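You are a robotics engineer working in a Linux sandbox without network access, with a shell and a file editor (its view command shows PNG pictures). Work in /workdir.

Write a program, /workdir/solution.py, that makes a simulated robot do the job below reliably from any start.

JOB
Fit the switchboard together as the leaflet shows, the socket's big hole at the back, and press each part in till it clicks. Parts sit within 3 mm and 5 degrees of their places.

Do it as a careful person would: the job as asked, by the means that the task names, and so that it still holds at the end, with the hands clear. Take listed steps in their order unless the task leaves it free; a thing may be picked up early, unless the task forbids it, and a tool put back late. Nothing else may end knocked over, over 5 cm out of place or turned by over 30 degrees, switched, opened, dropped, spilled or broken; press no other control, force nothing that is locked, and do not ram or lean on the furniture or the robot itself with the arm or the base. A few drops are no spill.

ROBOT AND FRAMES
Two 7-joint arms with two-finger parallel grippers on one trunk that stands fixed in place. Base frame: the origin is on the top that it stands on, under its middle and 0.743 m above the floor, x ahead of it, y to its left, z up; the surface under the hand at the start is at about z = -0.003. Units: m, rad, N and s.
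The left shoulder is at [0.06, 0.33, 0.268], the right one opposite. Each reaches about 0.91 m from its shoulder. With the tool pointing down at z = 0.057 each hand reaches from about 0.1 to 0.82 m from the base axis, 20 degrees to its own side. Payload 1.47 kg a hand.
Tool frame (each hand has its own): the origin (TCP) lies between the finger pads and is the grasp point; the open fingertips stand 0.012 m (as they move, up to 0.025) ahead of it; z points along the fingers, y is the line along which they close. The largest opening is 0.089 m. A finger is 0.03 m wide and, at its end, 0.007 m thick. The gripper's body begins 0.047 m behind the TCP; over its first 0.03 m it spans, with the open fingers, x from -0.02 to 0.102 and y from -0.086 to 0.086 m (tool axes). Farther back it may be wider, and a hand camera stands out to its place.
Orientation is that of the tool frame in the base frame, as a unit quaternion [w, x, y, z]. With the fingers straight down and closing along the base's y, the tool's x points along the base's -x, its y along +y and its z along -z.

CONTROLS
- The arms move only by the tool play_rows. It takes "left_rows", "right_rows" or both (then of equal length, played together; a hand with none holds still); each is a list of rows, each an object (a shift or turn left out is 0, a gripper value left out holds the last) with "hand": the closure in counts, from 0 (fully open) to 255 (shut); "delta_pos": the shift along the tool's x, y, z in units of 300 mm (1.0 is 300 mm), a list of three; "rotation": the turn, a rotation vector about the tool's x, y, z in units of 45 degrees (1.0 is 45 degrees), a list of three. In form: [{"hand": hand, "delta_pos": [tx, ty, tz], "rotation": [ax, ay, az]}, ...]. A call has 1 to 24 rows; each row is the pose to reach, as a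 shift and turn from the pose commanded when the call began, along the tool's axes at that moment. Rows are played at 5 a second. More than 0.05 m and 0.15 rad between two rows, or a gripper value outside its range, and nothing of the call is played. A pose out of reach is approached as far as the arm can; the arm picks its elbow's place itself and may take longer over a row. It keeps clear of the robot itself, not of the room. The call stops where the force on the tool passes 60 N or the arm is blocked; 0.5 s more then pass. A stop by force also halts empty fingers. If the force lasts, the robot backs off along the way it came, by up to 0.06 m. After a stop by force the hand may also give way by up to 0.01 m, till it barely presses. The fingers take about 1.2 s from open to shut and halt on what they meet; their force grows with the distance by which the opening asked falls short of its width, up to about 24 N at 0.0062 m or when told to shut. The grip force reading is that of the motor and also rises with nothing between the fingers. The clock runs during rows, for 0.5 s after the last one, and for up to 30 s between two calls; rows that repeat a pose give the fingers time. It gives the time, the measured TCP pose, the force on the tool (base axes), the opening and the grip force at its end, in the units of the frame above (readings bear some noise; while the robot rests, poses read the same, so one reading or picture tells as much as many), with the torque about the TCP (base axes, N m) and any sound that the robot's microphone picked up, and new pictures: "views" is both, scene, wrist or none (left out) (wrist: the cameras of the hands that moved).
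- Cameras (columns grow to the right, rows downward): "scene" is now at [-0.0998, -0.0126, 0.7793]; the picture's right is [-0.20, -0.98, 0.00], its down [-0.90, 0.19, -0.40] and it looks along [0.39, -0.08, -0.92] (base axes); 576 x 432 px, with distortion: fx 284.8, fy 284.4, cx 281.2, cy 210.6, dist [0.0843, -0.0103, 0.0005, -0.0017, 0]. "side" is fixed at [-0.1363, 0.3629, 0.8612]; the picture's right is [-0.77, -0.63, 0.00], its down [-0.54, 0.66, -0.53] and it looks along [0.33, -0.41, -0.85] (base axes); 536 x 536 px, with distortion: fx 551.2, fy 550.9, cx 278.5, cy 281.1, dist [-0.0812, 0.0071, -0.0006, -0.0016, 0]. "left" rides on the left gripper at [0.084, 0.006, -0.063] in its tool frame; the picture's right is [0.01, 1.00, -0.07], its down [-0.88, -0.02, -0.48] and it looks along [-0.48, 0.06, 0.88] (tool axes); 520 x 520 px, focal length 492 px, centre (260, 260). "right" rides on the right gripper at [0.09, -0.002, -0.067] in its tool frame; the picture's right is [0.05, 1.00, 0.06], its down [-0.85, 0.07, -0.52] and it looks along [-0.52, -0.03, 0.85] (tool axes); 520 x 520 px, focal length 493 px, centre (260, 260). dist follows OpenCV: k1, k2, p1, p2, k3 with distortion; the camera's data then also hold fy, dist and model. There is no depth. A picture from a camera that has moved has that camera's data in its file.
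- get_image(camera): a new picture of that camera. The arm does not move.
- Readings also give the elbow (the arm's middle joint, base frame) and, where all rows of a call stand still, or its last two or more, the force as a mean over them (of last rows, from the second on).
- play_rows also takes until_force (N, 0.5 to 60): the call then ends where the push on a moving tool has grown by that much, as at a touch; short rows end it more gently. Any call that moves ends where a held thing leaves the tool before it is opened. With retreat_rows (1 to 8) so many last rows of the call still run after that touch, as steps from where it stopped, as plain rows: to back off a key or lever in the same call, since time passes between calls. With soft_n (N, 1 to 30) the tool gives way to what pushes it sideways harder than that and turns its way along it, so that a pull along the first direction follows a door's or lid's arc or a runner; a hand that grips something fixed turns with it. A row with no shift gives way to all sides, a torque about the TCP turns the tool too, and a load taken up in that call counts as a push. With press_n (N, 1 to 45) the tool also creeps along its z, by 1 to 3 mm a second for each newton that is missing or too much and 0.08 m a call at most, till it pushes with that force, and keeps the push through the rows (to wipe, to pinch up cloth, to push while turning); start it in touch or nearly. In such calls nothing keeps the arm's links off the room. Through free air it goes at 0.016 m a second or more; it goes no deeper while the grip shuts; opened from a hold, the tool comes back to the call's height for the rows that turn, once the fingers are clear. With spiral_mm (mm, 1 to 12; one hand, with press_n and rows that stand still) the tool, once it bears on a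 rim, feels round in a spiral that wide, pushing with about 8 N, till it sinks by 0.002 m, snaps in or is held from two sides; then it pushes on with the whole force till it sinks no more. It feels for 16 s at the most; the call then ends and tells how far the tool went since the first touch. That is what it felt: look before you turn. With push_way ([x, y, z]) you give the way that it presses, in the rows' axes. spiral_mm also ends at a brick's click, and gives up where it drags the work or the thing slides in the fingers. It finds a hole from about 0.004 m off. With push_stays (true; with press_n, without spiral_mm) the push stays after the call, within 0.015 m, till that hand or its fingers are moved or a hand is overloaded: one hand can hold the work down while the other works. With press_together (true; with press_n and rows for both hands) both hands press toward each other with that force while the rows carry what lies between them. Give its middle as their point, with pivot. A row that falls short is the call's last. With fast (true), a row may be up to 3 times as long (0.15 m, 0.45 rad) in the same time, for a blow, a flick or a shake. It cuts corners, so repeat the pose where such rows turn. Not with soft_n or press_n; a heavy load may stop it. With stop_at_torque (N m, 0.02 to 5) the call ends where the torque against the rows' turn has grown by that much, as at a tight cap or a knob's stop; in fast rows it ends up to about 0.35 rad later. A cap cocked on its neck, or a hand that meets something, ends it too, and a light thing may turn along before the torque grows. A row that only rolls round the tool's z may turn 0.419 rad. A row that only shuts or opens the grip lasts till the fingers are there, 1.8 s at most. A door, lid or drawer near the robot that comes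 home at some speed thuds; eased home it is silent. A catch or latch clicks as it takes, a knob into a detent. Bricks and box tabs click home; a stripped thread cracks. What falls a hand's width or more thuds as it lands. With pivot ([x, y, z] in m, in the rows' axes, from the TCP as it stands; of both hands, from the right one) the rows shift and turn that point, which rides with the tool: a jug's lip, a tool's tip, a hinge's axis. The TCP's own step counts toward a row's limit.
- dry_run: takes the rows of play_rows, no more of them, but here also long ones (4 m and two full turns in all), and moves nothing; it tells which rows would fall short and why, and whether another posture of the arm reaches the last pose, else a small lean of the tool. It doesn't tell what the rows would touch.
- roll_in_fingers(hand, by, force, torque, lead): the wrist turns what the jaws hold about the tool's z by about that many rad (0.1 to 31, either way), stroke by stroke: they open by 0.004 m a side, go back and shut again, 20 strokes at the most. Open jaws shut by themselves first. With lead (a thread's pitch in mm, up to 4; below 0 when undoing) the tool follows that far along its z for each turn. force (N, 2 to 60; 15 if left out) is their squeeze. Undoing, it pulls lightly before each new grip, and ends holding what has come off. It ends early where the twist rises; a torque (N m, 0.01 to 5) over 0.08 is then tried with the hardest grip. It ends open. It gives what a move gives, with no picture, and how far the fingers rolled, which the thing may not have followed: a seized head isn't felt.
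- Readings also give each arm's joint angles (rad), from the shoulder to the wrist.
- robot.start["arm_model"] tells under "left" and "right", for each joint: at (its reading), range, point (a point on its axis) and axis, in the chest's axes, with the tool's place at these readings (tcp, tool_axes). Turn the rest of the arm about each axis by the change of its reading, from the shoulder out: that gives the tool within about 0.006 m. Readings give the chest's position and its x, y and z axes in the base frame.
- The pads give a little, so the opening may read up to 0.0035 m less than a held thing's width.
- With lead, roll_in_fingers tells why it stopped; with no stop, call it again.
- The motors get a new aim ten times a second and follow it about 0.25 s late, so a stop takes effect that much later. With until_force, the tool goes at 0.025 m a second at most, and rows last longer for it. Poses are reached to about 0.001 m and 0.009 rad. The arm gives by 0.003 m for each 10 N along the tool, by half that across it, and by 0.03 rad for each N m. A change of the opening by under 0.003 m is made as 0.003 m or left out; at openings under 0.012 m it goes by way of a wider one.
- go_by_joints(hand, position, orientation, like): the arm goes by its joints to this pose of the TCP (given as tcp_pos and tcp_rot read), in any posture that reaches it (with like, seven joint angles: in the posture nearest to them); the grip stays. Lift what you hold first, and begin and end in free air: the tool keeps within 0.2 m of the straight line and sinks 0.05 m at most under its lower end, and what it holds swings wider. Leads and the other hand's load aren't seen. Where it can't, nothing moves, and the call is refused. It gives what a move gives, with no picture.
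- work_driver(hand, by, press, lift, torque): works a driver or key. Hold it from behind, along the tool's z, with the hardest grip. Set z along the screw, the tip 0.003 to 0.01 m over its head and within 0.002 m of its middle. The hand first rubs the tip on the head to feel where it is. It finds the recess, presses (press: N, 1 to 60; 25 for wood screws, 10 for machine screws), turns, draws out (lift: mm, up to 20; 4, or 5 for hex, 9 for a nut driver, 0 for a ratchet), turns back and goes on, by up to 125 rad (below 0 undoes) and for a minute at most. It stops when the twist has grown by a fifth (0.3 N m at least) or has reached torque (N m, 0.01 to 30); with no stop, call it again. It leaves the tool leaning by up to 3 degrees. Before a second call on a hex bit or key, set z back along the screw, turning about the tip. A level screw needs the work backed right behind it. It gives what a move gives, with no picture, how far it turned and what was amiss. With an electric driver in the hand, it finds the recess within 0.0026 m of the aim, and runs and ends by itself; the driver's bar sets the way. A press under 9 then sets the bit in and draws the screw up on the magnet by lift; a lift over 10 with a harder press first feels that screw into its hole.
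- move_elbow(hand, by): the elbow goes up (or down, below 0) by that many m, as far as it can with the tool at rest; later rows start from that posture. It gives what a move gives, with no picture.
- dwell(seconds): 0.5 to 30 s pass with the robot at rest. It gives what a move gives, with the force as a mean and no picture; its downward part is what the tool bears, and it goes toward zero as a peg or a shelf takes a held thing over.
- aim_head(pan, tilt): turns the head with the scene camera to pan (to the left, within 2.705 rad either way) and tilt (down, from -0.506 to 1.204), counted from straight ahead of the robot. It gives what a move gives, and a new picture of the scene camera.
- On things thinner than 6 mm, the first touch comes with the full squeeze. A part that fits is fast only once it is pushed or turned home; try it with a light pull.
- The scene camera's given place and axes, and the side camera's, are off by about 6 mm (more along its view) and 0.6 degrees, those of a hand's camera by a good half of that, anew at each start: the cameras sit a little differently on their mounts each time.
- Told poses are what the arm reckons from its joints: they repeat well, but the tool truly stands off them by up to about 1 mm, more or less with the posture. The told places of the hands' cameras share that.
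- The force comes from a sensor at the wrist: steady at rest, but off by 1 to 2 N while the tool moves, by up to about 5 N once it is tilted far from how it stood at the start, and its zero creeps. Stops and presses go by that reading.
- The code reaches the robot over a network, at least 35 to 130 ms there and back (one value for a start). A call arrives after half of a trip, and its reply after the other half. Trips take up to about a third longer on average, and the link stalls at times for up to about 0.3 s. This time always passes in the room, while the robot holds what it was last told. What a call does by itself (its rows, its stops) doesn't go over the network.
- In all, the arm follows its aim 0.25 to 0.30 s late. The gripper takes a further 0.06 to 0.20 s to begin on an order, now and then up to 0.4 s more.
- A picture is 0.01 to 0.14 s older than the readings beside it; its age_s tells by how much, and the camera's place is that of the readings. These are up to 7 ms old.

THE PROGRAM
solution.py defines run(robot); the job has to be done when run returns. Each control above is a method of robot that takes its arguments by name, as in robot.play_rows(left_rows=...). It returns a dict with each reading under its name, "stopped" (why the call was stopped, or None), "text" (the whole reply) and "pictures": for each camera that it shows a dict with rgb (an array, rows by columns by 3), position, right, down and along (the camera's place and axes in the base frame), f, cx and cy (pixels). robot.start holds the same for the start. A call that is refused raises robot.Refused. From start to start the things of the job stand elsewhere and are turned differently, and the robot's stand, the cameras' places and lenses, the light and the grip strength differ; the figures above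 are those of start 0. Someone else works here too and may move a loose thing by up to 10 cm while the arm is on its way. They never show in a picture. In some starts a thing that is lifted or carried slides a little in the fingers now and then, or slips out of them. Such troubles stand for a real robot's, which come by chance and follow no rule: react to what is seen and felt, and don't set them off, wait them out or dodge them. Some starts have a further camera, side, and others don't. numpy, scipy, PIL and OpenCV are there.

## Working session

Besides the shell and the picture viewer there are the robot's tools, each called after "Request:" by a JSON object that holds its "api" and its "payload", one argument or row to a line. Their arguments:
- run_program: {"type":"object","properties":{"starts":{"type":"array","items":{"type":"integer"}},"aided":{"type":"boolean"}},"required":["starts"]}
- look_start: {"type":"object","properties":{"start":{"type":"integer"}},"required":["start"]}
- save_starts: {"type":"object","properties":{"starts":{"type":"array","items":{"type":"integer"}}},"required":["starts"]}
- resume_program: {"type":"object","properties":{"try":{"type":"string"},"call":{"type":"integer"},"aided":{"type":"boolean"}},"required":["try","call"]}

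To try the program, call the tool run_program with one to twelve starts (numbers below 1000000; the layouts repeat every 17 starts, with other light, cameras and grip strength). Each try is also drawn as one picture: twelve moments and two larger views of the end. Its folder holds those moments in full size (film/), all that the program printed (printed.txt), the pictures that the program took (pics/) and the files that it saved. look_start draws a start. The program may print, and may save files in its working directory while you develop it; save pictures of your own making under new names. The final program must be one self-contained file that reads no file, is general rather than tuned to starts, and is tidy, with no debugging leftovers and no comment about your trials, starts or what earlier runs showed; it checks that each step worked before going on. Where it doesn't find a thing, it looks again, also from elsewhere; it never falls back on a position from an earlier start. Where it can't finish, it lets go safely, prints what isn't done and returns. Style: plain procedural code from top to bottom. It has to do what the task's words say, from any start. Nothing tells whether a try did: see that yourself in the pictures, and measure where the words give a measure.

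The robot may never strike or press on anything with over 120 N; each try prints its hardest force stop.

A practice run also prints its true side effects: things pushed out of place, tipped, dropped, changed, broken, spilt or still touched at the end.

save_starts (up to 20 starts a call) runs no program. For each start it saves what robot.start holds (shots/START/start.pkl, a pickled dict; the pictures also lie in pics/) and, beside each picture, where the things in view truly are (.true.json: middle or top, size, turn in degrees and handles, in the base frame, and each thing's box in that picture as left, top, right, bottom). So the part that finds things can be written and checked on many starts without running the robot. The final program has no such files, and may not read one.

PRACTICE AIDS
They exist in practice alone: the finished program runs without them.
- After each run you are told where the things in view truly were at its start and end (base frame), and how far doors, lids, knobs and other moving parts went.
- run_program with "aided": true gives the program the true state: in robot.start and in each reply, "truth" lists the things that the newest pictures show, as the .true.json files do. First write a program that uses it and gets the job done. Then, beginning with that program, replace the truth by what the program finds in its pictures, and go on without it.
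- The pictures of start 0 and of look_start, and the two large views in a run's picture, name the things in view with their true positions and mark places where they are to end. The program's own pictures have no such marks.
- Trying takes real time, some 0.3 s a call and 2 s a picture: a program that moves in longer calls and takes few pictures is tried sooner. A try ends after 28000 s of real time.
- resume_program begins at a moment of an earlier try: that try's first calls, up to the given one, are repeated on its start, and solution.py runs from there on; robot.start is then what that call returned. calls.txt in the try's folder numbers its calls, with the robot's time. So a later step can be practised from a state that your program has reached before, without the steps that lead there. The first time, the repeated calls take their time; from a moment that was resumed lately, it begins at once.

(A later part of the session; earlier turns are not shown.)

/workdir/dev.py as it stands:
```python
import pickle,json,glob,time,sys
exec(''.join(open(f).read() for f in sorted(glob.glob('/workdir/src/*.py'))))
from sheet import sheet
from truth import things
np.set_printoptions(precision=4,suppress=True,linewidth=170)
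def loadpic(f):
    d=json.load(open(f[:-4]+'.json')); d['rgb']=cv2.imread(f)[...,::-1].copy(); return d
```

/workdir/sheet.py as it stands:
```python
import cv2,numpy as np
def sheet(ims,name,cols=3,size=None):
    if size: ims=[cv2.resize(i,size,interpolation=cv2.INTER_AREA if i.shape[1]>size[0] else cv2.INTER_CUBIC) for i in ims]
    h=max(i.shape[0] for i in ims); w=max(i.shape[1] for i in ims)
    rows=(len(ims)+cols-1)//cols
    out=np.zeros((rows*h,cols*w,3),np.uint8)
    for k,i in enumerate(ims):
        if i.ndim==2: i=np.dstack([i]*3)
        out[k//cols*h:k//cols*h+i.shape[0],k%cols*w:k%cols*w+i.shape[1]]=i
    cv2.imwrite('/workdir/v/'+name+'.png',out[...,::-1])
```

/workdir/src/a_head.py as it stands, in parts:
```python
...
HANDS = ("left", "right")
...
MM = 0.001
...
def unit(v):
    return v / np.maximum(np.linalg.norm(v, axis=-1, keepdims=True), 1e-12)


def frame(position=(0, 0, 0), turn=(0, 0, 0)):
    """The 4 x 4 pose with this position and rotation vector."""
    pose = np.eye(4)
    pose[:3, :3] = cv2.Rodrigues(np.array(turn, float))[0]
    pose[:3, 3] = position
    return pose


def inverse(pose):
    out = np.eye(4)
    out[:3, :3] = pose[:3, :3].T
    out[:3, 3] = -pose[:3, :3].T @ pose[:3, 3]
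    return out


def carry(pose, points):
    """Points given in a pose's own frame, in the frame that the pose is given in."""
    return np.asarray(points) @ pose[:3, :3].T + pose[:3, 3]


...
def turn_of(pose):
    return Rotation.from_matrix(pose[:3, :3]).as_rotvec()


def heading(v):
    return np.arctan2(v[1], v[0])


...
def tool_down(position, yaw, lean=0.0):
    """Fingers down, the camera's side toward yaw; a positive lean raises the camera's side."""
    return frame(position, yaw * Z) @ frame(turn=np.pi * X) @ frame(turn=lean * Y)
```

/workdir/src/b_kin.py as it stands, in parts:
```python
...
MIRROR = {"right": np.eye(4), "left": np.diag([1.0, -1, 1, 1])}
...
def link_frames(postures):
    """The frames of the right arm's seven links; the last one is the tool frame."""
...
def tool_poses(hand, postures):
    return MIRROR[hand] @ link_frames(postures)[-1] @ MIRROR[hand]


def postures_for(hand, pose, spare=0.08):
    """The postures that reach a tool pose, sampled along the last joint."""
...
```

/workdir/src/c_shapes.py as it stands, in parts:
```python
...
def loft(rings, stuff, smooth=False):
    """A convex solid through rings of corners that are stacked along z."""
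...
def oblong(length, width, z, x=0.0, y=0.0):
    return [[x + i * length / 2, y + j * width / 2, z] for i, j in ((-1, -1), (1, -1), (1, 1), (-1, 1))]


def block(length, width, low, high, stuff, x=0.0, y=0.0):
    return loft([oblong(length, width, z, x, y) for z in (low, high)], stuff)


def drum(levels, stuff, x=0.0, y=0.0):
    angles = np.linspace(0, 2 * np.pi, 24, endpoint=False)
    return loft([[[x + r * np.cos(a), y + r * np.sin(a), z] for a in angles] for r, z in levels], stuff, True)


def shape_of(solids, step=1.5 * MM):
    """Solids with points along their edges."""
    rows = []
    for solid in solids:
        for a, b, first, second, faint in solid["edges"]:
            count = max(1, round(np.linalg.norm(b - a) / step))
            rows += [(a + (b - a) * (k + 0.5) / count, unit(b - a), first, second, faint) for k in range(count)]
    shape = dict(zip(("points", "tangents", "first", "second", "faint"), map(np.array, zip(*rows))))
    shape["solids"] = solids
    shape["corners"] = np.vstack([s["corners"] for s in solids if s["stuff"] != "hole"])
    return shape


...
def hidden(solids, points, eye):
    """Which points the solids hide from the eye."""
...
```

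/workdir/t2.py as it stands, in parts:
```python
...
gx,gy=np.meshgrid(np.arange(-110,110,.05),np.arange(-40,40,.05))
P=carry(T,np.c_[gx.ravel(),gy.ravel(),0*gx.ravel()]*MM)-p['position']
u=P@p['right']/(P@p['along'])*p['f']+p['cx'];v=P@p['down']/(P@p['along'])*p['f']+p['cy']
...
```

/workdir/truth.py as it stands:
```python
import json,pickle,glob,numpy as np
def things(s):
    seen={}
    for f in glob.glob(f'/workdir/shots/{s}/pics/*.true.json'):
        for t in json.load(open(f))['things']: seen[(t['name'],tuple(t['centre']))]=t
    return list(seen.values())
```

```bash
cd /workdir; cat > t3.py <<'EOF'
from dev import *
import re
def mkview(p,hand):
    T=np.eye(4); R=np.c_[p['right'],p['down'],p['along']]; U,_,V=np.linalg.svd(R); T[:3,:3]=U@V; T[:3,3]=p['position']
    return dict(told=T,f=p['f'],c=np.array([p['cx'],p['cy']]),img=cv2.GaussianBlur(p['rgb'].astype('f4'),(0,0),0.7),rgb=p['rgb'],hand=hand)
def proj(v,P):
    Q=carry(inverse(v['pose']),P); return Q[:,:2]/Q[:,2:]*v['f']*v['fs']+v['c']-0.5
L=pickle.load(open('runs/003_start0/log.pkl','rb'))
V={i:mkview(l[1],l[0]) for i,l in enumerate(L) if l[0] in HANDS}
for k,f in enumerate(sorted(glob.glob('runs/002_start0/pics/*_right.png'))[1:]): V[100+k]=mkview(loadpic(f),'right')
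P=dict(pitch=23.6,bw=20.4,bl=34.4,sw=44.,floor=10.,ch=9.,ww=143.,wl=41.,body_w=19.6,body_l=33.6,sbw=43.2,cap0=21.,cap1=30.,cham=1.5,chz=3.,rw=17.,rl=32.,lw=14.,ll=24.,shr=3.,W=56.,H=32.,h1y=9.,h1r=3.6,h2x=9.5,h2y=-8.,h2r=2.6,cw=22.8,cl=40.,scw=46.4,kr=9.,kh=15.,bary=9.,barw=4.,cL=190.,cW=56.)
def mod(P,cw,bw,stuff):
    c=2*P['cham']
    return [loft([oblong(bw-c,P['body_l']-c,0),oblong(bw,P['body_l'],P['chz']),oblong(bw,P['body_l'],P['cap0'])],'dark'),block(cw,P['cl'],P['cap0'],P['cap1'],stuff)]
def solids(n,P):
    if n=='back': return [block(190,P['W'],0,P['H'],'grey'),block(P['sw'],P['bl'],P['floor'],P['H'],'hole',-2*P['pitch'])]+[block(P['bw'],P['bl'],P['floor'],P['H'],'hole',(k-.5)*P['pitch']) for k in range(4)]+[block(140,P['barw'],P['floor']-.1,P['floor'],'c',0,y*P['bary']) for y in (-1,1)]
    if n=='cover': return [block(P['cL'],P['cW'],0,P['ch'],'b'),block(P['ww'],P['wl'],0,P['ch'],'hole')]
    if n=='socket': return mod(P,P['scw'],P['sbw'],'w')+[drum([(r,P['cap1']-1),(r,P['cap1'])],'d',x,y) for r,x,y in ((P['h1r'],0,P['h1y']),(P['h2r'],P['h2x'],P['h2y']),(P['h2r'],-P['h2x'],P['h2y']))]
    if n=='knob': return [drum([(P['kr'],0),(P['kr'],P['kh'])],'d')]
    m=mod(P,P['cw'],P['body_w'],'w')
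    if n[:2]=='sw': return m+[block(P['rw'],P['rl'],P['cap1'],32,'w')]
    if n=='pilot': return m+[block(P['lw'],P['ll'],P['cap1'],31.5,'w')]
    if n=='dimmer': return m+[drum([(P['shr'],P['cap1']),(P['shr'],37),(P['shr']-1,38.5)],'w')]
s=1.052
def tp(c,yaw,tilt,h): return frame(c,np.radians(yaw)*Z)@frame(turn=np.radians(tilt)*Y)@frame([0,0,-h/2*s*MM])
O={'back':(tp([.183,-.093,.014],93,0,32),[100,101,102,103,104,111,42,43,44,47,48]),
'cover':(tp([.287,-.093,.002],-92,0,9),[101,104,111,112,42,44,47,48]),
'socket':(tp([.046,-.096,.013],-156,0,30),[100,106,107,108,109]),
'knob':(tp([.338,-.273,.005],-95,0,15),[110,39,42,49]),
'pilot':(tp([.204,.102,.0085],-133,-83,31.5),[3,6,7,10,11,12,13]),
'dimmer':(tp([.248,.171,.009],-90,-83,38.5),[3,6,7,10,11,13]),
'sw1':(tp([.039,.151,.009],133,-83,32),[14,18]),
'sw2':(tp([.201,-.346,.009],24,-83,32),[33,34,37,38,30])}
pose={n:o[0] for n,o in O.items()}
HE={h:np.eye(4) for h in HANDS}; FS={h:1. for h in HANDS}
used=sorted({i for o in O.values() for i in o[1]}); OFF={i:np.zeros(6) for i in used}
def pts(n,P,ref):
    rows=[]
    for so,r in zip(solids(n,P),ref):
        for (a,b,*_),(a0,b0,*_) in zip(so['edges'],r['edges']):
            c=max(1,round(np.linalg.norm(b0-a0)/(1.5*MM))); rows.append(a+(b-a)*((np.arange(c)+.5)/c)[:,None])
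    return np.vstack(rows)
names=list(P); NP=len(names)
for it,R in enumerate([14,14,10,8,5,5,4,3,3,2,2,2,2,2]):
    N=NP+1+14+6*len(O)+6*len(used); H=np.zeros((N,N)); b=np.zeros(N); rs={}
    for i,v in V.items(): v['pose']=v['told']@HE[v['hand']]@(frame(OFF[i][:3],OFF[i][3:]) if i in OFF else np.eye(4)); v['fs']=FS[v['hand']]; v['draw']=[]
    for k,(n,(_,vs)) in enumerate(O.items()):
        so=solids(n,P); sh=shape_of(so)
        dP=np.stack([(pts(n,{**P,m:P[m]+.01},so)-sh['points'])/.01 for m in names],2) if it>3 else np.zeros((len(sh['points']),3,NP))
        T=pose[n]
        for i in vs:
            v=V[i]; eye=carry(inverse(T),v['pose'][:3,3])/s; p=sh['points']
            f1=((eye-p)*sh['first']).sum(1)>0; f2=((eye-p)*sh['second']).sum(1)>0
            W=carry(T,p*s); uv=proj(v,W)
            ok=~hidden(so,p,eye)&(~sh['faint']|(f1!=f2))&(uv>5).all(1)&(uv<515).all(1)&~((uv[:,1]>345)&(abs(uv[:,0]-260)>150))
            W=W[ok];uv=uv[ok]
            if not len(W): continue
            t=unit(proj(v,W+sh['tangents'][ok]@T[:3,:3].T*1e-4)-uv); nn=t[:,::-1]*[1,-1]
            d=np.arange(-R-1,R+1.01,.25)
            prof=sum(cv2.remap(v['img'],(uv[:,None]+d[None,:,None]*nn[:,None]+a*t[:,None]).astype('f4'),None,cv2.INTER_CUBIC) for a in (-1,0,1))/3
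            g=np.linalg.norm(prof[:,4:]-prof[:,:-4],axis=2); d=d[2:-2]
            pk=(g[:,1:-1]>=g[:,:-2])&(g[:,1:-1]>g[:,2:]); j=(pk*np.sqrt(g[:,1:-1])*np.exp(-.5*(d[1:-1]/R)**2)).argmax(1)+1; a=np.arange(len(j))
            r=d[j]+.25*.5*(g[a,j-1]-g[a,j+1])/np.minimum(g[a,j-1]-2*g[a,j]+g[a,j+1],-1e-6)*pk.any(1)
            w=pk.any(1)*np.clip((g[a,j]-3)/8,0,1)/(1+(r/(R/5))**2)
            G=np.stack([((proj(v,W+e*1e-5)-uv)*nn).sum(1)/1e-5 for e in np.eye(3)],1)
            J=np.zeros((len(r),N)); J[:,:NP]=np.einsum('nj,njm->nm',G@T[:3,:3],dP[ok])*s
            J[:,NP]=(G*(W-T[:3,3])).sum(1)/s
            C=v['pose']; Jc=-np.c_[G@C[:3,:3],np.cross(W-C[:3,3],G)@C[:3,:3]]
            o=NP+1+7*HANDS.index(v['hand']); J[:,o:o+6]=Jc; J[:,o+6]=((uv-260)*nn).sum(1)
            o=NP+15+6*k; J[:,o:o+6]=np.c_[G,np.cross(W-T[:3,3],G)]
            o=NP+15+6*len(O)+6*used.index(i); J[:,o:o+6]=Jc
            w=w/(R/2)**2
            H+=J.T@(J*w[:,None]); b+=J.T@(w*r); rs.setdefault(n,[]).append(r[g[a,j]>6]); v['draw'].append(uv)
    sig=np.r_[[2]*NP,.003 if it<4 else .05,([.004]*3+[.006]*3+[1e-5 if it<8 else .01])*2,([.001]*3+[.01]*3)*len(O),([.0004]*3+[.001]*3)*len(used)]
    x0=np.r_[[0]*NP,0,np.concatenate([np.r_[HE[h][:3,3],turn_of(HE[h]),FS[h]-1] for h in HANDS]),[0]*6*len(O),np.concatenate([OFF[i] for i in used])]
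    x=np.linalg.solve(H+np.diag(sig**-2.),b-x0/sig**2)
    for m,dx in zip(names,x): P[m]+=dx
    s+=x[NP]
    for k,h in enumerate(HANDS): o=NP+1+7*k; HE[h]=HE[h]@frame(x[o:o+3],x[o+3:o+6]); FS[h]+=x[o+6]
    for k,n in enumerate(O): o=NP+15+6*k; T=pose[n]; pose[n]=frame(T[:3,3]+x[o:o+3],x[o+3:o+6])@frame(-T[:3,3])@T
    for k,i in enumerate(used): o=NP+15+6*len(O)+6*k; OFF[i]+=x[o:o+6]
print({n:round(float(np.median(abs(np.concatenate(r)))),2) for n,r in rs.items()})
print(s,FS,{k:round(float(v),2) for k,v in P.items()})
for h in HANDS: print(HE[h][:3,3]*1e3,turn_of(HE[h]))
for n,T in pose.items(): print(n,T[:3,3],np.degrees(np.arccos(T[2,2])),np.degrees(heading(T[:,0])))
print(np.array(list(OFF.values())).std(0)*1e3)
ims=[]
for i,k in ((102,0),(111,1),(106,0),(39,0),(6,0),(6,1),(14,0),(34,0)):
    v=V[i]; uv=v['draw'][k]; lo=uv.min(0)-10; z=400/(np.ptp(uv,axis=0).max()+20)
    I=cv2.warpAffine(np.uint8(255*(v['rgb']/255)**.7),np.array([[z,0,-lo[0]*z],[0,z,-lo[1]*z]]),(400,400),flags=cv2.INTER_CUBIC)
    for p in (uv-lo)*z: cv2.circle(I,tuple(np.round(p).astype(int)),1,(0,255,0),-1)
    ims.append(I[::-1,::-1])
sheet(ims,'a',4)
pickle.dump((HE,pose,s),open('he0.pkl','wb'))
EOF
time python3 t3.py
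```

```text
{'back': 0.17, 'cover': 0.14, 'socket': 0.17, 'knob': 0.22, 'pilot': 0.22, 'dimmer': 0.28, 'sw1': 0.24, 'sw2': 0.18}
1.0507966708147052 {'left': np.float64(0.9957216843150932), 'right': np.float64(0.997977988180177)} {'pitch': 23.53, 'bw': 19.71, 'bl': 35.12, 'sw': 43.22, 'floor': 8.56, 'ch': 8.63, 'ww': 142.64, 'wl': 41.89, 'body_w': 18.45, 'body_l': 34.18, 'sbw': 41.98, 'cap0': 20.23, 'cap1': 30.0, 'cham': 1.54, 'chz': 3.19, 'rw': 17.13, 'rl': 33.43, 'lw': 13.81, 'll': 24.46, 'shr': 3.05, 'W': 55.83, 'H': 30.86, 'h1y': 10.94, 'h1r': 3.64, 'h2x': 9.52, 'h2y': -7.98, 'h2r': 2.61, 'cw': 22.34, 'cl': 39.78, 'scw': 46.45, 'kr': 8.88, 'kh': 14.64, 'bary': 9.03, 'barw': 4.25, 'cL': 189.88, 'cW': 55.9}
[-3.5484  1.6869  3.9823] [-0.0016  0.0072  0.0025]
[-2.8981  0.6957  1.8971] [-0.0035 -0.0003  0.0008]
back [ 0.183  -0.093  -0.0017] 0.02106902269208164 93.43342242493239
cover [ 0.2865 -0.0934 -0.0027] 0.04502391954624313 -91.58002858757827
socket [ 0.046  -0.096  -0.0027] 0.46539226088914204 -156.23225379449897
knob [ 0.3374 -0.2733 -0.0022] 0.6099245047276545 -95.25113469963814
pilot [0.1927 0.09   0.0065] 82.6894834643483 -131.66251312682124
dimmer [0.2478 0.1518 0.0066] 82.3313139325884 -90.83240514471709
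sw1 [0.0285 0.1638 0.0075] 82.45634226641363 132.48940232172234
sw2 [ 0.2154 -0.3397  0.0066] 82.27621535637878 22.875077038023658
[0.3425 0.3304 0.3718 0.6156 0.5766 0.5051]
real	0m11.304s
user	0m20.700s
sys	0m0.357s
```

View /workdir/v/a.png

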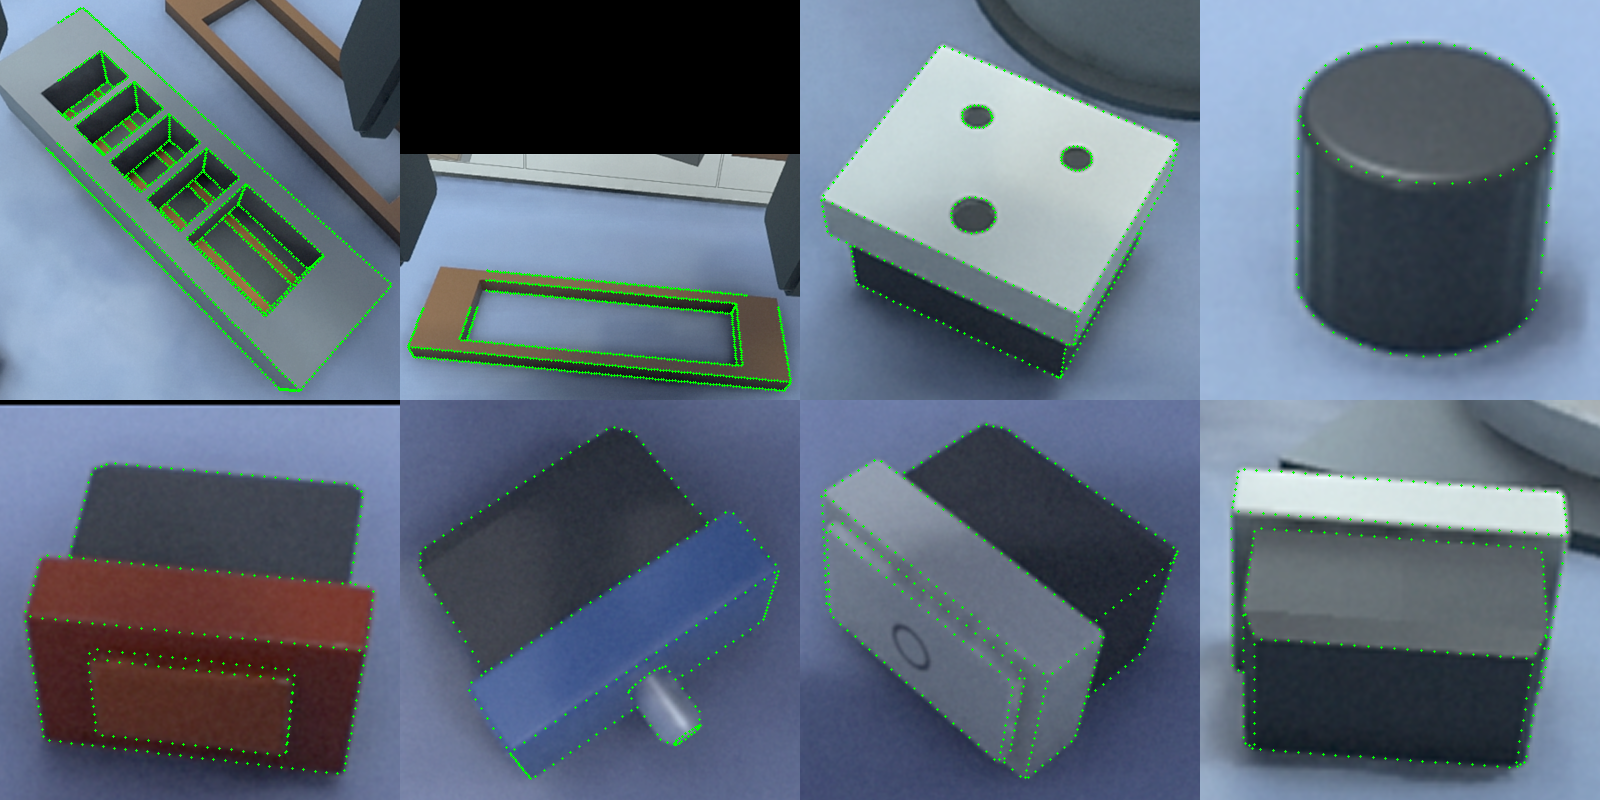

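```bash
cd /workdir; cat > src/d_body.py <<'EOF'
# ---------------------------------------------------------------- the robot's bulk
# Balls (x, y, z, radius in mm) in the links' frames.

def beads(*stops, step=22.0):
    """Balls strung along a path of (x, y, z, radius) stops."""
    stops = np.array(stops, float)
    runs = [np.linspace(a, b, int(np.linalg.norm(b[:3] - a[:3]) / step) + 1, endpoint=False)
            for a, b in zip(stops, stops[1:])]
    return np.vstack(runs + [stops[-1:]]) * MM


LINK_BALLS = [
    beads((0, 0, -100, 50), (0, 10, -20, 52), (0, 0, 0, 52), step=45),
    beads((0, 70, 0, 50), (0, 60, 80, 50), (0, 0, 130, 48), (0, 0, 190, 48), step=45),
    beads((0, 0, -80, 46), (52, 0, 0, 48), step=45),
    beads((0, 60, 0, 46), (-60, 50, 50, 46), (-77, 0, 110, 44), (-77, 0, 170, 42), step=45),
    beads((0, 0, -150, 42), (0, 0, -100, 42), (0, 0, 0, 42), step=45),
    beads((0, 60, 0, 42), (-76, 0, 0, 42), (-76, 0, 80, 42), step=45),
]


EOF
cat > t4.py <<'EOF'
from dev import *
L=pickle.load(open('runs/003_start0/log.pkl','rb'))
def draw(p,r,z=1.45):
    I=cv2.resize(p['rgb'],None,fx=z,fy=z,interpolation=cv2.INTER_CUBIC)
    R=np.c_[p['right'],p['down'],p['along']]
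    K=np.array([[p['f'],0,p['cx']],[0,p.get('fy',p['f']),p['cy']],[0,0,1]])
    cols=[(255,0,0),(0,200,0),(0,0,255),(255,160,0),(255,0,255),(0,220,220),(255,255,0),(255,255,255)]
    for h in HANDS:
        for F,B,c in zip(link_frames(r[h+'_joint angles']),LINK_BALLS,cols):
            Q=(carry(MIRROR[h]@F[0],B[:,:3])-p['position'])@R
            uv=cv2.projectPoints(Q,np.zeros(3),np.zeros(3),K,np.array(p.get('dist',[0.]*5)))[0][:,0]
            for u,q,b in zip(uv,Q,B):
                if q[2]>.1 and abs(q[:2]/q[2]).max()<1.3: cv2.circle(I,tuple((u*z).astype(int)),int(z*b[3]/q[2]*p['f']),c,1)
    return I
S=lambda s:pickle.load(open(f'shots/{s}/start.pkl','rb'))
if __name__=='__main__':
    sheet([draw(S(3)['pictures']['scene'],S(3)),draw(S(12)['pictures']['scene'],S(12)),draw(L[28][1],L[28][2]),draw(L[29][1],L[29][2],1.17)],'a',2)
EOF
python3 t4.py
```

```text
(no output)
```

View /workdir/v/a.png

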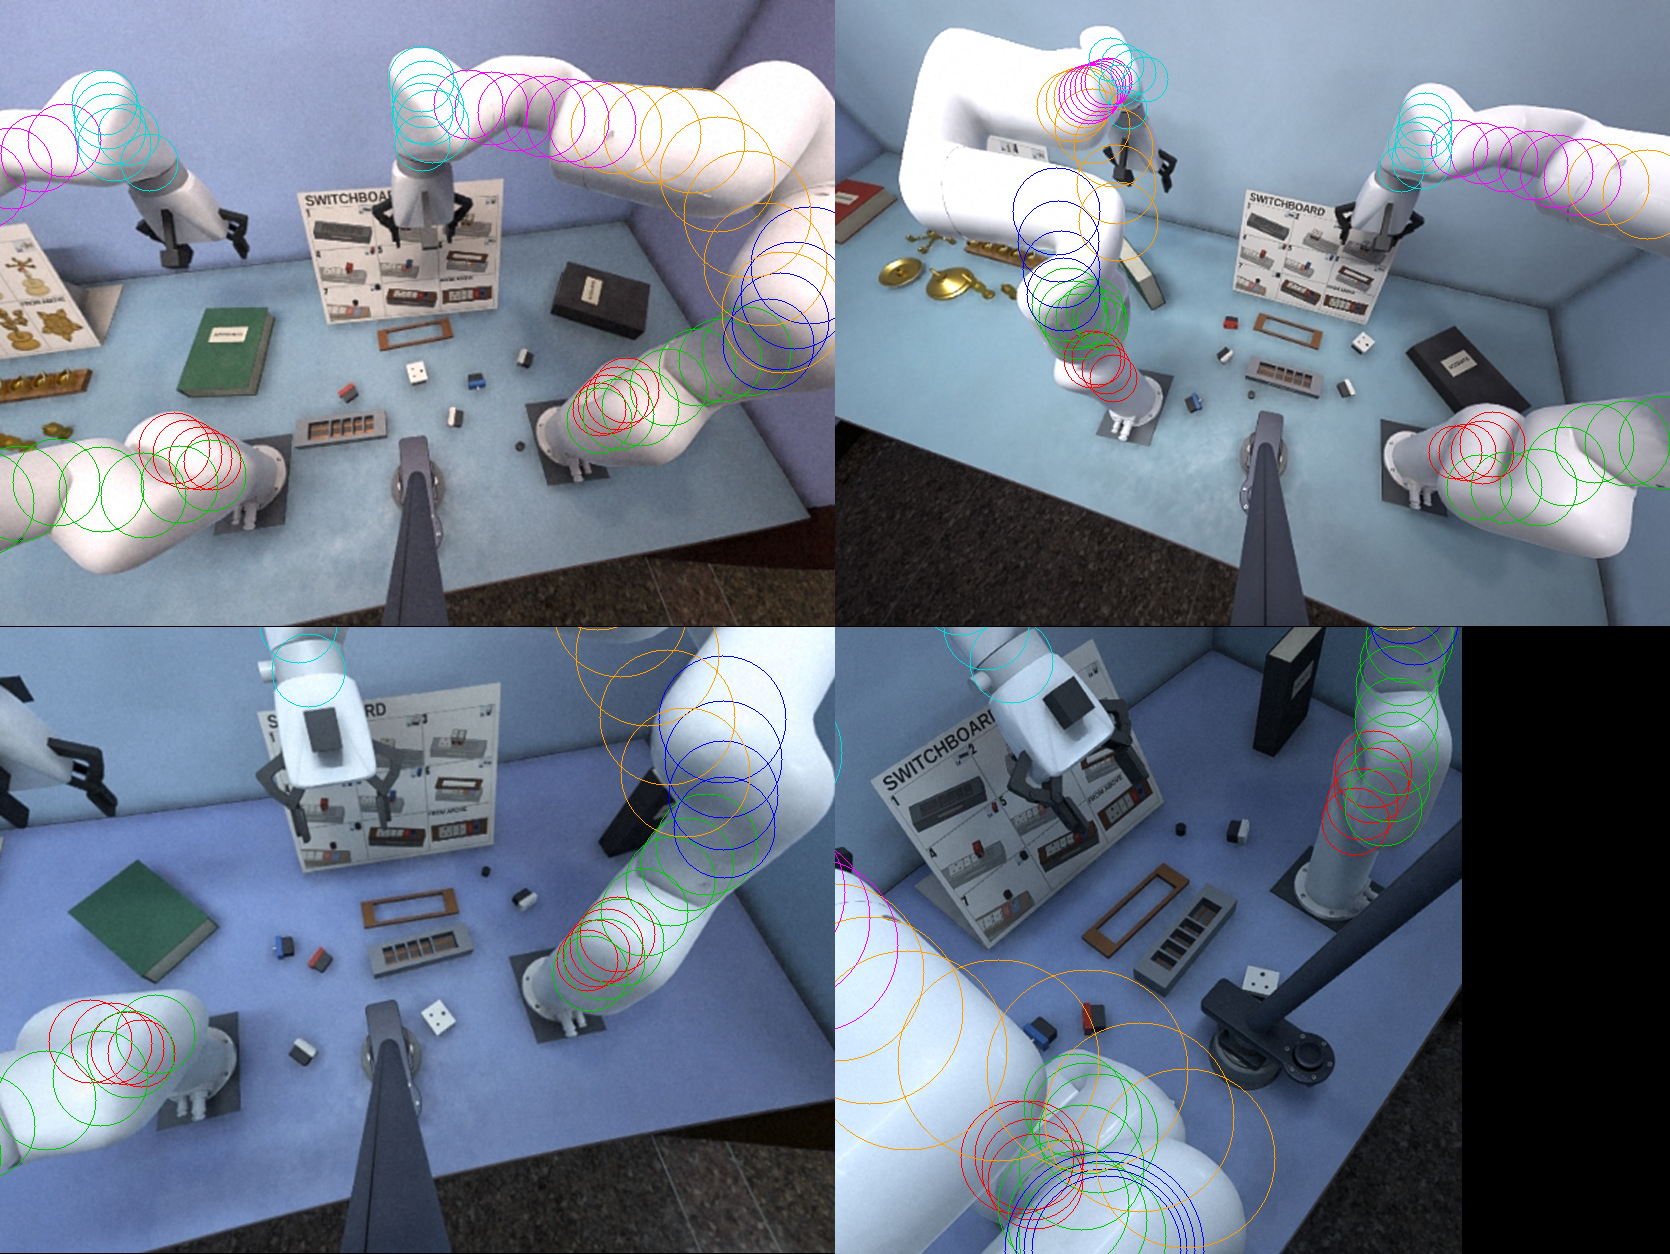

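Request:
{"api": "save_starts", "payload": {
  "starts": [20,21,22,23,24,25,26,27,28,29,30,31,32,33,34,35,36,37,38,39]
}}

```text
shots/20: start.pkl, pics/000_scene.true.json, pics/000_right.true.json, pics/000_left.true.json, pics/000_side.true.json
shots/21: start.pkl, pics/000_scene.true.json, pics/000_right.true.json, pics/000_left.true.json, pics/000_side.true.json
shots/22: start.pkl, pics/000_scene.true.json, pics/000_right.true.json, pics/000_left.true.json, pics/000_side.true.json
shots/23: start.pkl, pics/000_scene.true.json, pics/000_right.true.json, pics/000_left.true.json, pics/000_side.true.json
shots/24: start.pkl, pics/000_scene.true.json, pics/000_right.true.json, pics/000_left.true.json, pics/000_side.true.json
shots/25: start.pkl, pics/000_scene.true.json, pics/000_right.true.json, pics/000_left.true.json, pics/000_side.true.json
shots/26: start.pkl, pics/000_scene.true.json, pics/000_right.true.json, pics/000_left.true.json, pics/000_side.true.json
shots/27: start.pkl, pics/000_scene.true.json, pics/000_right.true.json, pics/000_left.true.json, pics/000_side.true.json
shots/28: start.pkl, pics/000_scene.true.json, pics/000_right.true.json, pics/000_left.true.json, pics/000_side.true.json
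shots/29: start.pkl, pics/000_scene.true.json, pics/000_right.true.json, pics/000_left.true.json, pics/000_side.true.json
shots/30: start.pkl, pics/000_scene.true.json, pics/000_right.true.json, pics/000_left.true.json, pics/000_side.true.json
shots/31: start.pkl, pics/000_scene.true.json, pics/000_right.true.json, pics/000_left.true.json, pics/000_side.true.json
shots/32: start.pkl, pics/000_scene.true.json, pics/000_right.true.json, pics/000_left.true.json, pics/000_side.true.json
shots/33: start.pkl, pics/000_scene.true.json, pics/000_right.true.json, pics/000_left.true.json, pics/000_side.true.json
shots/34: start.pkl, pics/000_scene.true.json, pics/000_right.true.json, pics/000_left.true.json, pics/000_side.true.json
shots/35: start.pkl, pics/000_scene.true.json, pics/000_right.true.json, pics/000_left.true.json, pics/000_side.true.json
shots/36: start.pkl, pics/000_scene.true.json, pics/000_right.true.json, pics/000_left.true.json, pics/000_side.true.json
shots/37: start.pkl, pics/000_scene.true.json, pics/000_right.true.json, pics/000_left.true.json, pics/000_side.true.json
shots/38: start.pkl, pics/000_scene.true.json, pics/000_right.true.json, pics/000_left.true.json, pics/000_side.true.json
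shots/39: start.pkl, pics/000_scene.true.json, pics/000_right.true.json, pics/000_left.true.json, pics/000_side.true.json
```

```bash
cd /workdir; cat > t5.py <<'EOF'
from dev import *
L=pickle.load(open('runs/003_start0/log.pkl','rb'))
D=[(l[1],l[2]) for l in L if l[0] in('scene','side')]
for s in range(40):
    d=pickle.load(open(f'shots/{s}/start.pkl','rb')); D+=[(d['pictures'][c],d) for c in ('scene','side') if c in d['pictures']]
def bgmask(p):
    I=np.log(cv2.GaussianBlur(p['rgb'].astype('f4'),(0,0),.8)+4)
    w=np.median(I[(I[...,0]>np.percentile(I[...,0],85))&(I.max(2)<5.53)],axis=0)
    I=I-w; return ((I[...,2]-I[...,0])>.2)&(I[...,2]>-1.4)
M=[bgmask(p) for p,_ in D]
st=.005
boxes=[((-.1,.1),(-.14,.14),(-.2,.1)),((-.1,.1),(-.14,.14),(-.07,.23)),((-.08,.12),(-.14,.14),(-.2,.1)),((-.14,.06),(-.14,.14),(-.07,.23)),((-.1,.1),(-.14,.14),(-.2,.1)),((-.14,.06),(-.14,.14),(-.12,.18)),((-.08,.12),(-.14,.14),(-.25,.05))]
ims=[[],[]]
for k,B in enumerate(boxes):
    ax=[np.arange(a,b+1e-6,st) for a,b in B]; G=np.stack(np.meshgrid(*ax,indexing='ij'),-1); P=G.reshape(-1,3)
    n=np.zeros(len(P));b=n.copy()
    for (p,r),m in zip(D,M):
        R=np.c_[p['right'],p['down'],p['along']]
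        for h in HANDS:
            Q=(carry(MIRROR[h]@link_frames(r[h+'_joint angles'])[k][0],P)-p['position'])@R
            xy=Q[:,:2]/np.maximum(Q[:,2:],.01); r2=(xy**2).sum(1); uv=np.round(xy*(1+p['dist'][0]*r2+p['dist'][1]*r2**2)[:,None]*p['f']+[p['cx'],p['cy']]).astype(int)
            ok=(r2<2)&(uv>=0).all(1)&(uv<m.shape[::-1]).all(1); n+=ok; b[ok]+=m[uv[ok,1],uv[ok,0]]
    F=ndimage.gaussian_filter((b/np.maximum(n,1)).reshape(G.shape[:3]),.6)
    for j,(pr,a) in enumerate(((F.min(1),0),(F.min(0),1))):
        I=np.uint8(255*np.clip(1-(pr.T-pr.min())/.16,0,1)); I=cv2.cvtColor(cv2.resize(I,None,fx=5,fy=5,interpolation=cv2.INTER_LINEAR),cv2.COLOR_GRAY2RGB)
        for t in np.arange(-.25,.26,.05):
            c=(0,255,0) if abs(t)<1e-6 else (60,90,200)
            cv2.line(I,(int((t-B[a][0])*1000+2),0),(int((t-B[a][0])*1000+2),999),c); cv2.line(I,(0,int((t-B[2][0])*1000+2)),(999,int((t-B[2][0])*1000+2)),c)
        ims[j].append(I)
pickle.dump((ims,boxes),open('carve.pkl','wb'))
sheet([np.hstack([a,a[:,:8]*0+128,b,a[:,:25]*0]) for a,b in zip(*ims)],'a',3)
EOF
time python3 t5.py
```

```text
real	0m21.048s
user	0m38.713s
sys	0m1.102s
```

View /workdir/v/a.png

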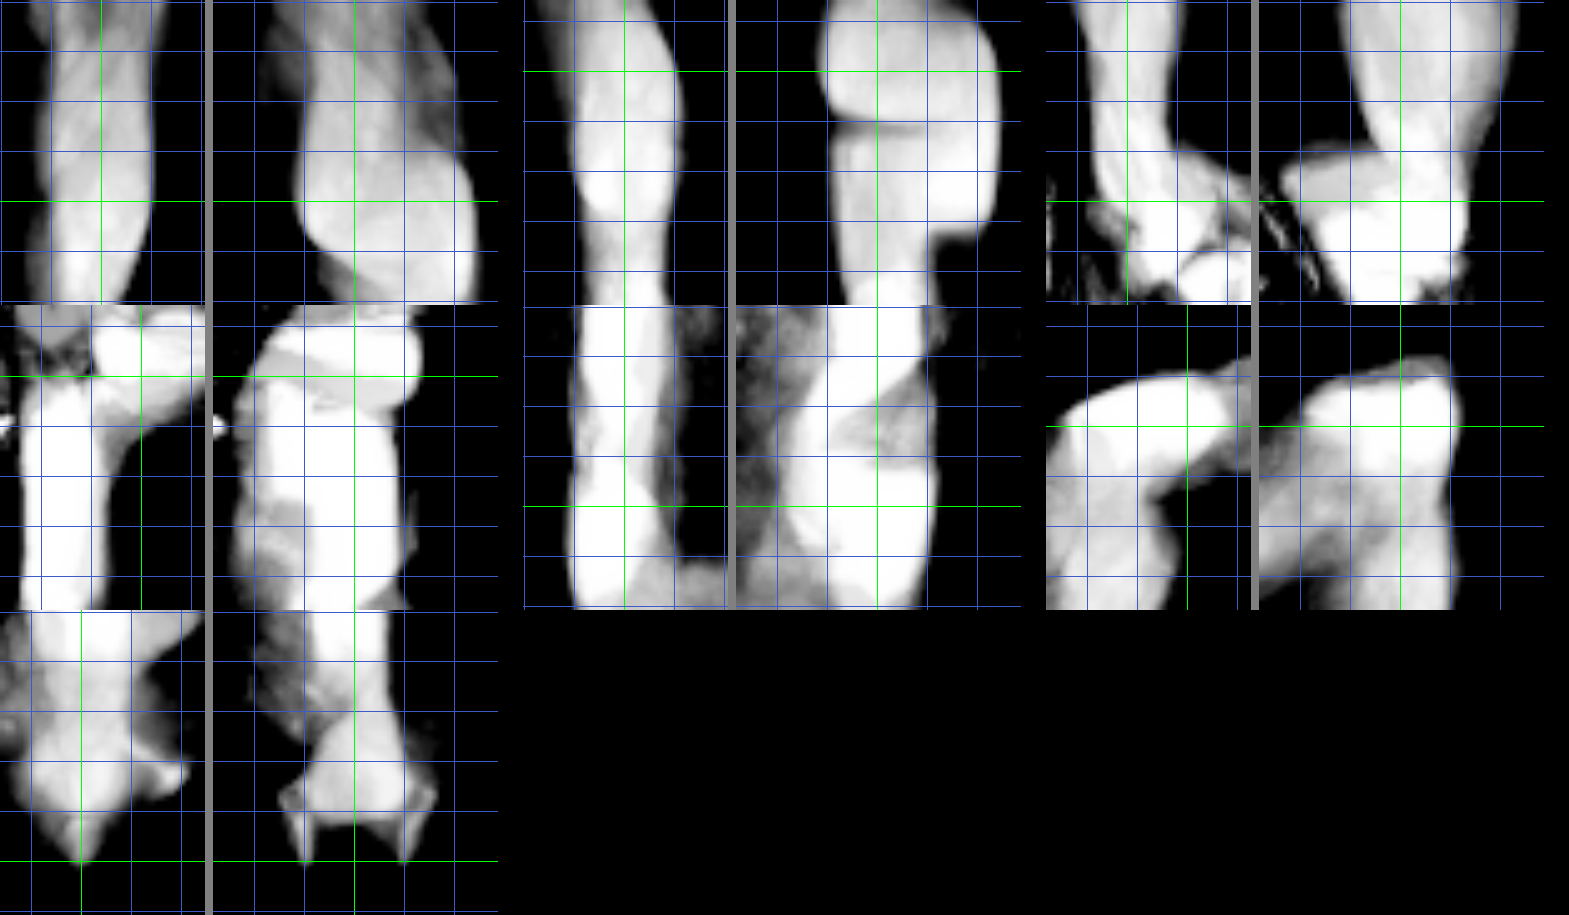

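```bash
cd /workdir; cat > exp_common.py <<'EOF'
import pickle,time
S={}
LOG=[]
NOM=np.array([0.8,-0.3,0,2.1,0,1.3,0])
np.set_printoptions(precision=2,suppress=True,linewidth=170)
def quat(T):
    q=Rotation.from_matrix(T[:3,:3]).as_quat(); return [float(q[3]),*map(float,q[:3])]
def cur(h):
    r=S['r']; T=frame(r[h+'_tcp_pos']); T[:3,:3]=Rotation.from_quat(np.roll(r[h+'_tcp_rot'],-1)).as_matrix(); return T
def go(robot,h,T):
    Q=postures_for(h,T)
    if not len(Q): print('none'); return False
    q=Q[np.argmin(((Q-NOM)**2*[.1,.3,1,0,1,.3,0.01]).sum(1))]
    try: r=robot.go_by_joints(hand=h,position=T[:3,3].tolist(),orientation=quat(T),like=q.tolist())
    except robot.Refused as e: print('REF',h,T[:3,3].round(3),q.round(2),e); return False
    if r['stopped']: print(r['stopped'])
    S['r']=r
    return True
def lin(robot,h,T,step=0.03,still=0,**kw):
    D=inverse(cur(h))@T; d=D[:3,3]; w=turn_of(D)
    n=min(int(max(np.linalg.norm(d)/step,np.linalg.norm(w)/0.12))+1,24-still)
    rows=[dict(delta_pos=list(d*(i+1)/n/0.3), rotation=list(w*(i+1)/n/(np.pi/4))) for i in range(n)]
    S['r']=r=robot.play_rows(**{h+'_rows':rows+rows[-1:]*still}, **kw)
    return r
def grip(robot,h,gap):
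    S['r']=r=robot.play_rows(**{h+'_rows':[dict(hand=int(round(255*(1-gap/.0888))))]*2}); return r
def err(h,T):
    D=inverse(T)@cur(h); return np.r_[D[:3,3],turn_of(D)]*1000
def pic(robot,c):
    p=robot.get_image(camera=c)['pictures'][c]
    LOG.append((c,p,{k:v for k,v in S['r'].items() if k!='pictures'}))
def extra(r):
    return {k:v for k,v in r.items() if k not in ('text','truth','pictures','time') and not k.startswith(('left','right','chest','head'))}
EOF
cat src/a_head.py src/b_kin.py exp_common.py > solution.py; cat >> solution.py <<'EOF'
def run(robot):
    S['r']=robot.start
    go(robot,'right',tool_down([0.33,-0.2,0.33],0))
    T=tool_down([0,0,0],np.pi/2,-1.0); T[:3,3]=np.array([0.35,0.13,0.39])-T[:3,:3]@[0.084,0,-0.063]
    go(robot,'left',tool_down([0.33,0.2,0.35],1.57))
    go(robot,'left',T)
    for g in (0.0888,0.04):
        grip(robot,'right',g); pic(robot,'left')
    go(robot,'right',tool_down([0.33,-0.2,0.33],-np.pi/2))
    for g in (0.0888,0.06,0.04,0):
        grip(robot,'right',g); pic(robot,'left')
    pickle.dump(LOG,open('log.pkl','wb'))
    go(robot,'right',tool_down([0.33,-0.3,0.33],0))
    h='left'
    go(robot,h,tool_down([0.33,0.2,0.35],np.pi))
    go(robot,h,tool_down([0.35,0.1,0.15],np.pi))
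    for k in range(10):
        T=tool_down([0.35,0.1,0.1]+np.random.randn(3)*.01,np.pi)
        lin(robot,h,T); e=err(h,T)
        S['r']=robot.dwell(seconds=1); e1=err(h,T)
        lin(robot,h,T,still=2); e2=err(h,T)
        lin(robot,h,T,still=2); e3=err(h,T)
        print(e[:3],e1[:3],e2[:3],e3)
    for g,lean in ((0.0888,0),(0.06,0),(0.04,0),(0.02,0),(0.0,0),(0.04,0.4),(0.04,0.8)):
        grip(robot,h,g)
        yaw=np.pi if not lean else -np.pi/2
        lin(robot,h,tool_down([0.35,0.1,0.07],yaw,lean))
        lin(robot,h,tool_down([0.35,0.1,0.035],yaw,lean))
        r=lin(robot,h,tool_down([0.35,0.1,0.0],yaw,lean),step=.002,until_force=4)
        print(g,lean,r[h+'_tcp_pos'],r[h+'_ft_force'],extra(r))
        r=S['r']=robot.play_rows(left_rows=[{}]*8,press_n=5)
        print('   ',r[h+'_tcp_pos'],r[h+'_ft_force'],extra(r))
        lin(robot,h,tool_down([0.35,0.1,0.07],yaw,lean))
    print(r['text'])
EOF
```

```text
(no output)
```

Request:
{"api": "run_program", "payload": {
  "starts": [0],
  "aided": true
}}

```text
start 0: the program ran to its end; ended at 148 s after 101 calls; force stops 0; side effects: none; picture: runs/005_start0/film.png
truly, at the start (base frame, m): switchboard back middle [0.183, -0.093, 0.014], turned 93.0 degrees; socket module middle [0.046, -0.096, 0.013], turned -156.0 degrees; switch module middle [0.039, 0.151, 0.009], turned 133.0 degrees; switch module middle [0.254, -0.33, 0.009], turned 23.0 degrees; pilot light module middle [0.204, 0.102, 0.008], turned -133.0 degrees; dimmer module middle [0.248, 0.171, 0.009], turned -90.0 degrees; cover plate middle [0.287, -0.093, 0.002], turned -92.0 degrees; dimmer knob middle [0.338, -0.273, 0.005], turned -95.0 degrees; switchboard leaflet middle [0.509, -0.1, 0.132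], turned -92.0 degrees; green ledger middle [0.355, 0.419, 0.021], turned -50.0 degrees
truly, at the end (base frame, m): switchboard back middle [0.183, -0.093, 0.014], turned 93.0 degrees; socket module middle [0.046, -0.096, 0.013], turned -156.0 degrees; switch module middle [0.039, 0.151, 0.009], turned 133.0 degrees; switch module middle [0.254, -0.33, 0.009], turned 23.0 degrees; pilot light module middle [0.204, 0.102, 0.008], turned -133.0 degrees; dimmer module middle [0.248, 0.171, 0.009], turned -90.0 degrees; cover plate middle [0.287, -0.093, 0.002], turned -92.0 degrees; dimmer knob middle [0.338, -0.273, 0.005], turned -95.0 degrees; switchboard leaflet middle [0.509, -0.1, 0.132], turned -92.0 degrees; green ledger middle [0.355, 0.419, 0.021], turned -50.0 degrees; black ledger middle [0.351, -0.617, 0.102], turned -83.0 degrees
, 'stopped in row 9 (left hand)': "the force on the tool changed by as much as was asked; the commanded pose now lies on the row's line, as far along as the tool got"}
    [0.35, 0.0995, 0.0222] [-2.2, 1.5, 5.9] {'stopped': None}
0.0 0 [0.3499, 0.1, 0.0214] [0.0, -0.2, 0.6] {'stopped': "stopped in row 9 (left hand): the force on the tool changed by as much as was asked; the commanded pose now lies on the row's line, as far along as the tool got", 'stopped in row 9 (left hand)': "the force on the tool changed by as much as was asked; the commanded pose now lies on the row's line, as far along as the tool got"}
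    [0.3499, 0.1, 0.0214] [-1.6, 1.0, 5.6] {'stopped': None}
0.04 0.4 [0.3507, 0.0998, 0.0251] [-0.5, -0.2, 0.8] {'stopped': "stopped in row 8 (left hand): the force on the tool changed by as much as was asked; the commanded pose now lies on the row's line, as far along as the tool got", 'stopped in row 8 (left hand)': "the force on the tool changed by as much as was asked; the commanded pose now lies on the row's line, as far along as the tool got"}
    [0.3509, 0.0997, 0.025] [-1.0, 1.8, 4.4] {'stopped': None}
0.04 0.8 [0.3504, 0.1003, 0.0247] [-0.1, 0.0, 0.4] {'stopped': "stopped in row 7 (left hand): the force on the tool changed by as much as was asked; the commanded pose now lies on the row's line, as far along as the tool got", 'stopped in row 7 (left hand)': "the force on the tool changed by as much as was asked; the commanded pose now lies on the row's line, as far along as the tool got"}
    [0.3508, 0.0994, 0.0245] [-1.1, 2.4, 5.8] {'stopped': None}
time: 146.7
left_tcp_pos: [0.3508, 0.0994, 0.0245]
left_tcp_rot: [-0.277, -0.651, 0.651, -0.277]
left_ft_force: [-1.1, 2.4, 5.8]
left_mean force: [-0.71, 2.31, 4.68]
left_torque: [-0.02, 0.15, -0.05]
left_finger_gap: 0.0403
left_finger_force: 1.3
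left_joint angles: [0.504, 0.168, -0.133, 2.669, 1.635, 0.757, -2.705]
left_elbow: [0.1511, 0.2878, 0.5479]
right_tcp_pos: [0.3301, -0.3003, 0.3302]
right_tcp_rot: [-0.002, 1.0, -0.001, 0.001]
right_ft_force: [-0.3, 0.0, 0.1]
right_mean force: [-0.3, 0.05, 0.16]
right_torque: [0.0, -0.03, 0.0]
right_finger_gap: 0.0
right_finger_force: 19.6
right_joint angles: [0.175, -0.714, -0.044, 2.354, -0.026, 1.497, 0.145]
right_elbow: [-0.0901, -0.3592, 0.5242]
left joints allow a turn about the tool's z of: [0.349, -5.76]
chest position: [-0.0, -0.0001, 0.2678]
chest axes: [[1.0, 0.0, 0.0001], [0.0, 1.0, 0.0], [-0.0001, 0.0, 1.0]]
head pan, tilt: [-0.206, 1.157]
```

```bash
cd /workdir; sed 's/{.*//' runs/005_start0/printed.txt | head -25; cat > t6.py <<'EOF'
from dev import *
L=pickle.load(open('runs/005_start0/log.pkl','rb')); HE,_,_=pickle.load(open('he0.pkl','rb'))
def cam(p,h):
    T=np.eye(4); T[:3,:3]=np.c_[p['right'],p['down'],p['along']]; T[:3,3]=p['position']; return T@HE[h]
def rect(p,h,T,u,v,ur,vr,z,grid):
    a,b=np.meshgrid(np.arange(*ur,1/z),np.arange(*vr,1/z))
    Q=carry(inverse(cam(p,h))@T,(a[...,None]*u+b[...,None]*v)*MM)
    I=cv2.remap(np.uint8(255*(p['rgb']/255)**.7),(Q[...,:2]/Q[...,2:]*p['f']+259.5).astype('f4'),None,cv2.INTER_CUBIC)
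    J=I.copy()
    J[(abs(a%grid)<.5/z)|(abs(b%grid)<.5/z)]=(255,255,0); I=I//4*3+J//4; I[(abs(a)<.5/z)|(abs(b)<.5/z)]=(0,255,0)
    return I
ims=[]
for i,u in ((1,X),(2,Y),(4,Y)):
    ims.append(rect(L[i][1],'left',tool_poses('right',L[i][2]['right_joint angles'])[0],u,Z,(-120,120),(-190,40),2,20))
L=pickle.load(open('runs/003_start0/log.pkl','rb'))
for i in (18,27,30):
    ims.append(rect(L[i][1],L[i][0],frame([0,0,.1]),X,-Y,(-140,100),(-115,115),2,20))
sheet(ims,'a',3)
def tri(*obs):
    A=0;b=0
    for i,x,y in obs:
        T=cam(L[i][1],L[i][0]); d=unit(T[:3,:3]@[(519-x-259.5)/L[i][1]['f'],(519-y-259.5)/L[i][1]['f'],1]); M=np.eye(3)-np.outer(d,d); A=A+M; b=b+M@T[:3,3]
    return np.linalg.solve(A,b)
print(tri((18,236*4/3,105*4/3),(30,206,389)))
EOF
python3 t6.py
```

```text
[0.05 0.6  0.09] [ 0.15  0.5  -0.21] [ 0.45 -0.4  -0.01] [-0.75  0.4  -0.11  2.    0.   -2.  ]
[ 0.2  -0.33  0.12] [ 0.2  -0.23  0.02] [ 0.2  -0.23  0.02] [ 0.2  -0.23  0.02  2.   -0.    6.  ]
[0.3  0.13 0.24] [0.   0.13 0.34] [-0.1   0.03  0.34] [ 0.    0.53 -0.66  2.    0.   -2.  ]
[0.32 0.14 0.07] [ 0.22  0.34 -0.23] [-0.38 -1.06 -0.03] [ 0.42  0.34  0.47 -6.   -2.   -6.  ]
[-0.49  0.27  0.84] [-0.19  0.27  0.64] [-0.19  0.27 -0.86] [-0.09 -0.63  0.24  2.   -0.    2.  ]
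[ 0.8   0.17 -0.02] [ 0.6   0.27 -0.22] [-0.4  -0.03 -0.32] [-0.3  -0.23  0.98  0.   -6.    6.  ]
[ 0.27  0.33 -0.73] [-0.03  0.33 -0.63] [ 0.27 -0.77 -0.33] [-0.23  0.53  0.47  6.    6.   -4.  ]
[0.89 0.29 0.56] [ 0.19 -0.11 -0.34] [ 0.19 -0.11 -0.24] [ 0.29 -0.01  0.96 -2.   -2.   -4.  ]
[-0.64  0.51 -0.94] [-0.34  0.31 -0.84] [-0.54  0.51  0.16] [-0.14 -0.59  0.16  2.    2.    2.  ]
[ 0.64  0.23 -0.03] [0.54 0.23 0.07] [0.54 0.33 0.07] [-0.56  0.03  0.17  2.    2.    2.  ]
0.0888 0 [0.3502, 0.0999, 0.0091] [-0.2, -0.3, 0.7] 
    [0.3502, 0.0999, 0.0091] [-2.2, 1.0, 5.9] 
0.06 0 [0.35, 0.0997, 0.0182] [-0.4, 0.4, 0.5] 
    [0.3502, 0.0996, 0.0181] [-2.7, 0.2, 5.3] 
0.04 0 [0.3503, 0.1, 0.0212] [-0.5, -0.4, 0.6] 
    [0.3503, 0.1001, 0.021] [-2.3, -0.4, 5.1] 
0.02 0 [0.3499, 0.0997, 0.0223] [-0.3, 0.4, 1.1] 
    [0.35, 0.0995, 0.0222] [-2.2, 1.5, 5.9] 
0.0 0 [0.3499, 0.1, 0.0214] [0.0, -0.2, 0.6] 
    [0.3499, 0.1, 0.0214] [-1.6, 1.0, 5.6] 
0.04 0.4 [0.3507, 0.0998, 0.0251] [-0.5, -0.2, 0.8] 
    [0.3509, 0.0997, 0.025] [-1.0, 1.8, 4.4] 
0.04 0.8 [0.3504, 0.1003, 0.0247] [-0.1, 0.0, 0.4] 
    [0.3508, 0.0994, 0.0245] [-1.1, 2.4, 5.8] 
time: 146.7
[-0.0821  0.0016  0.1203]
```

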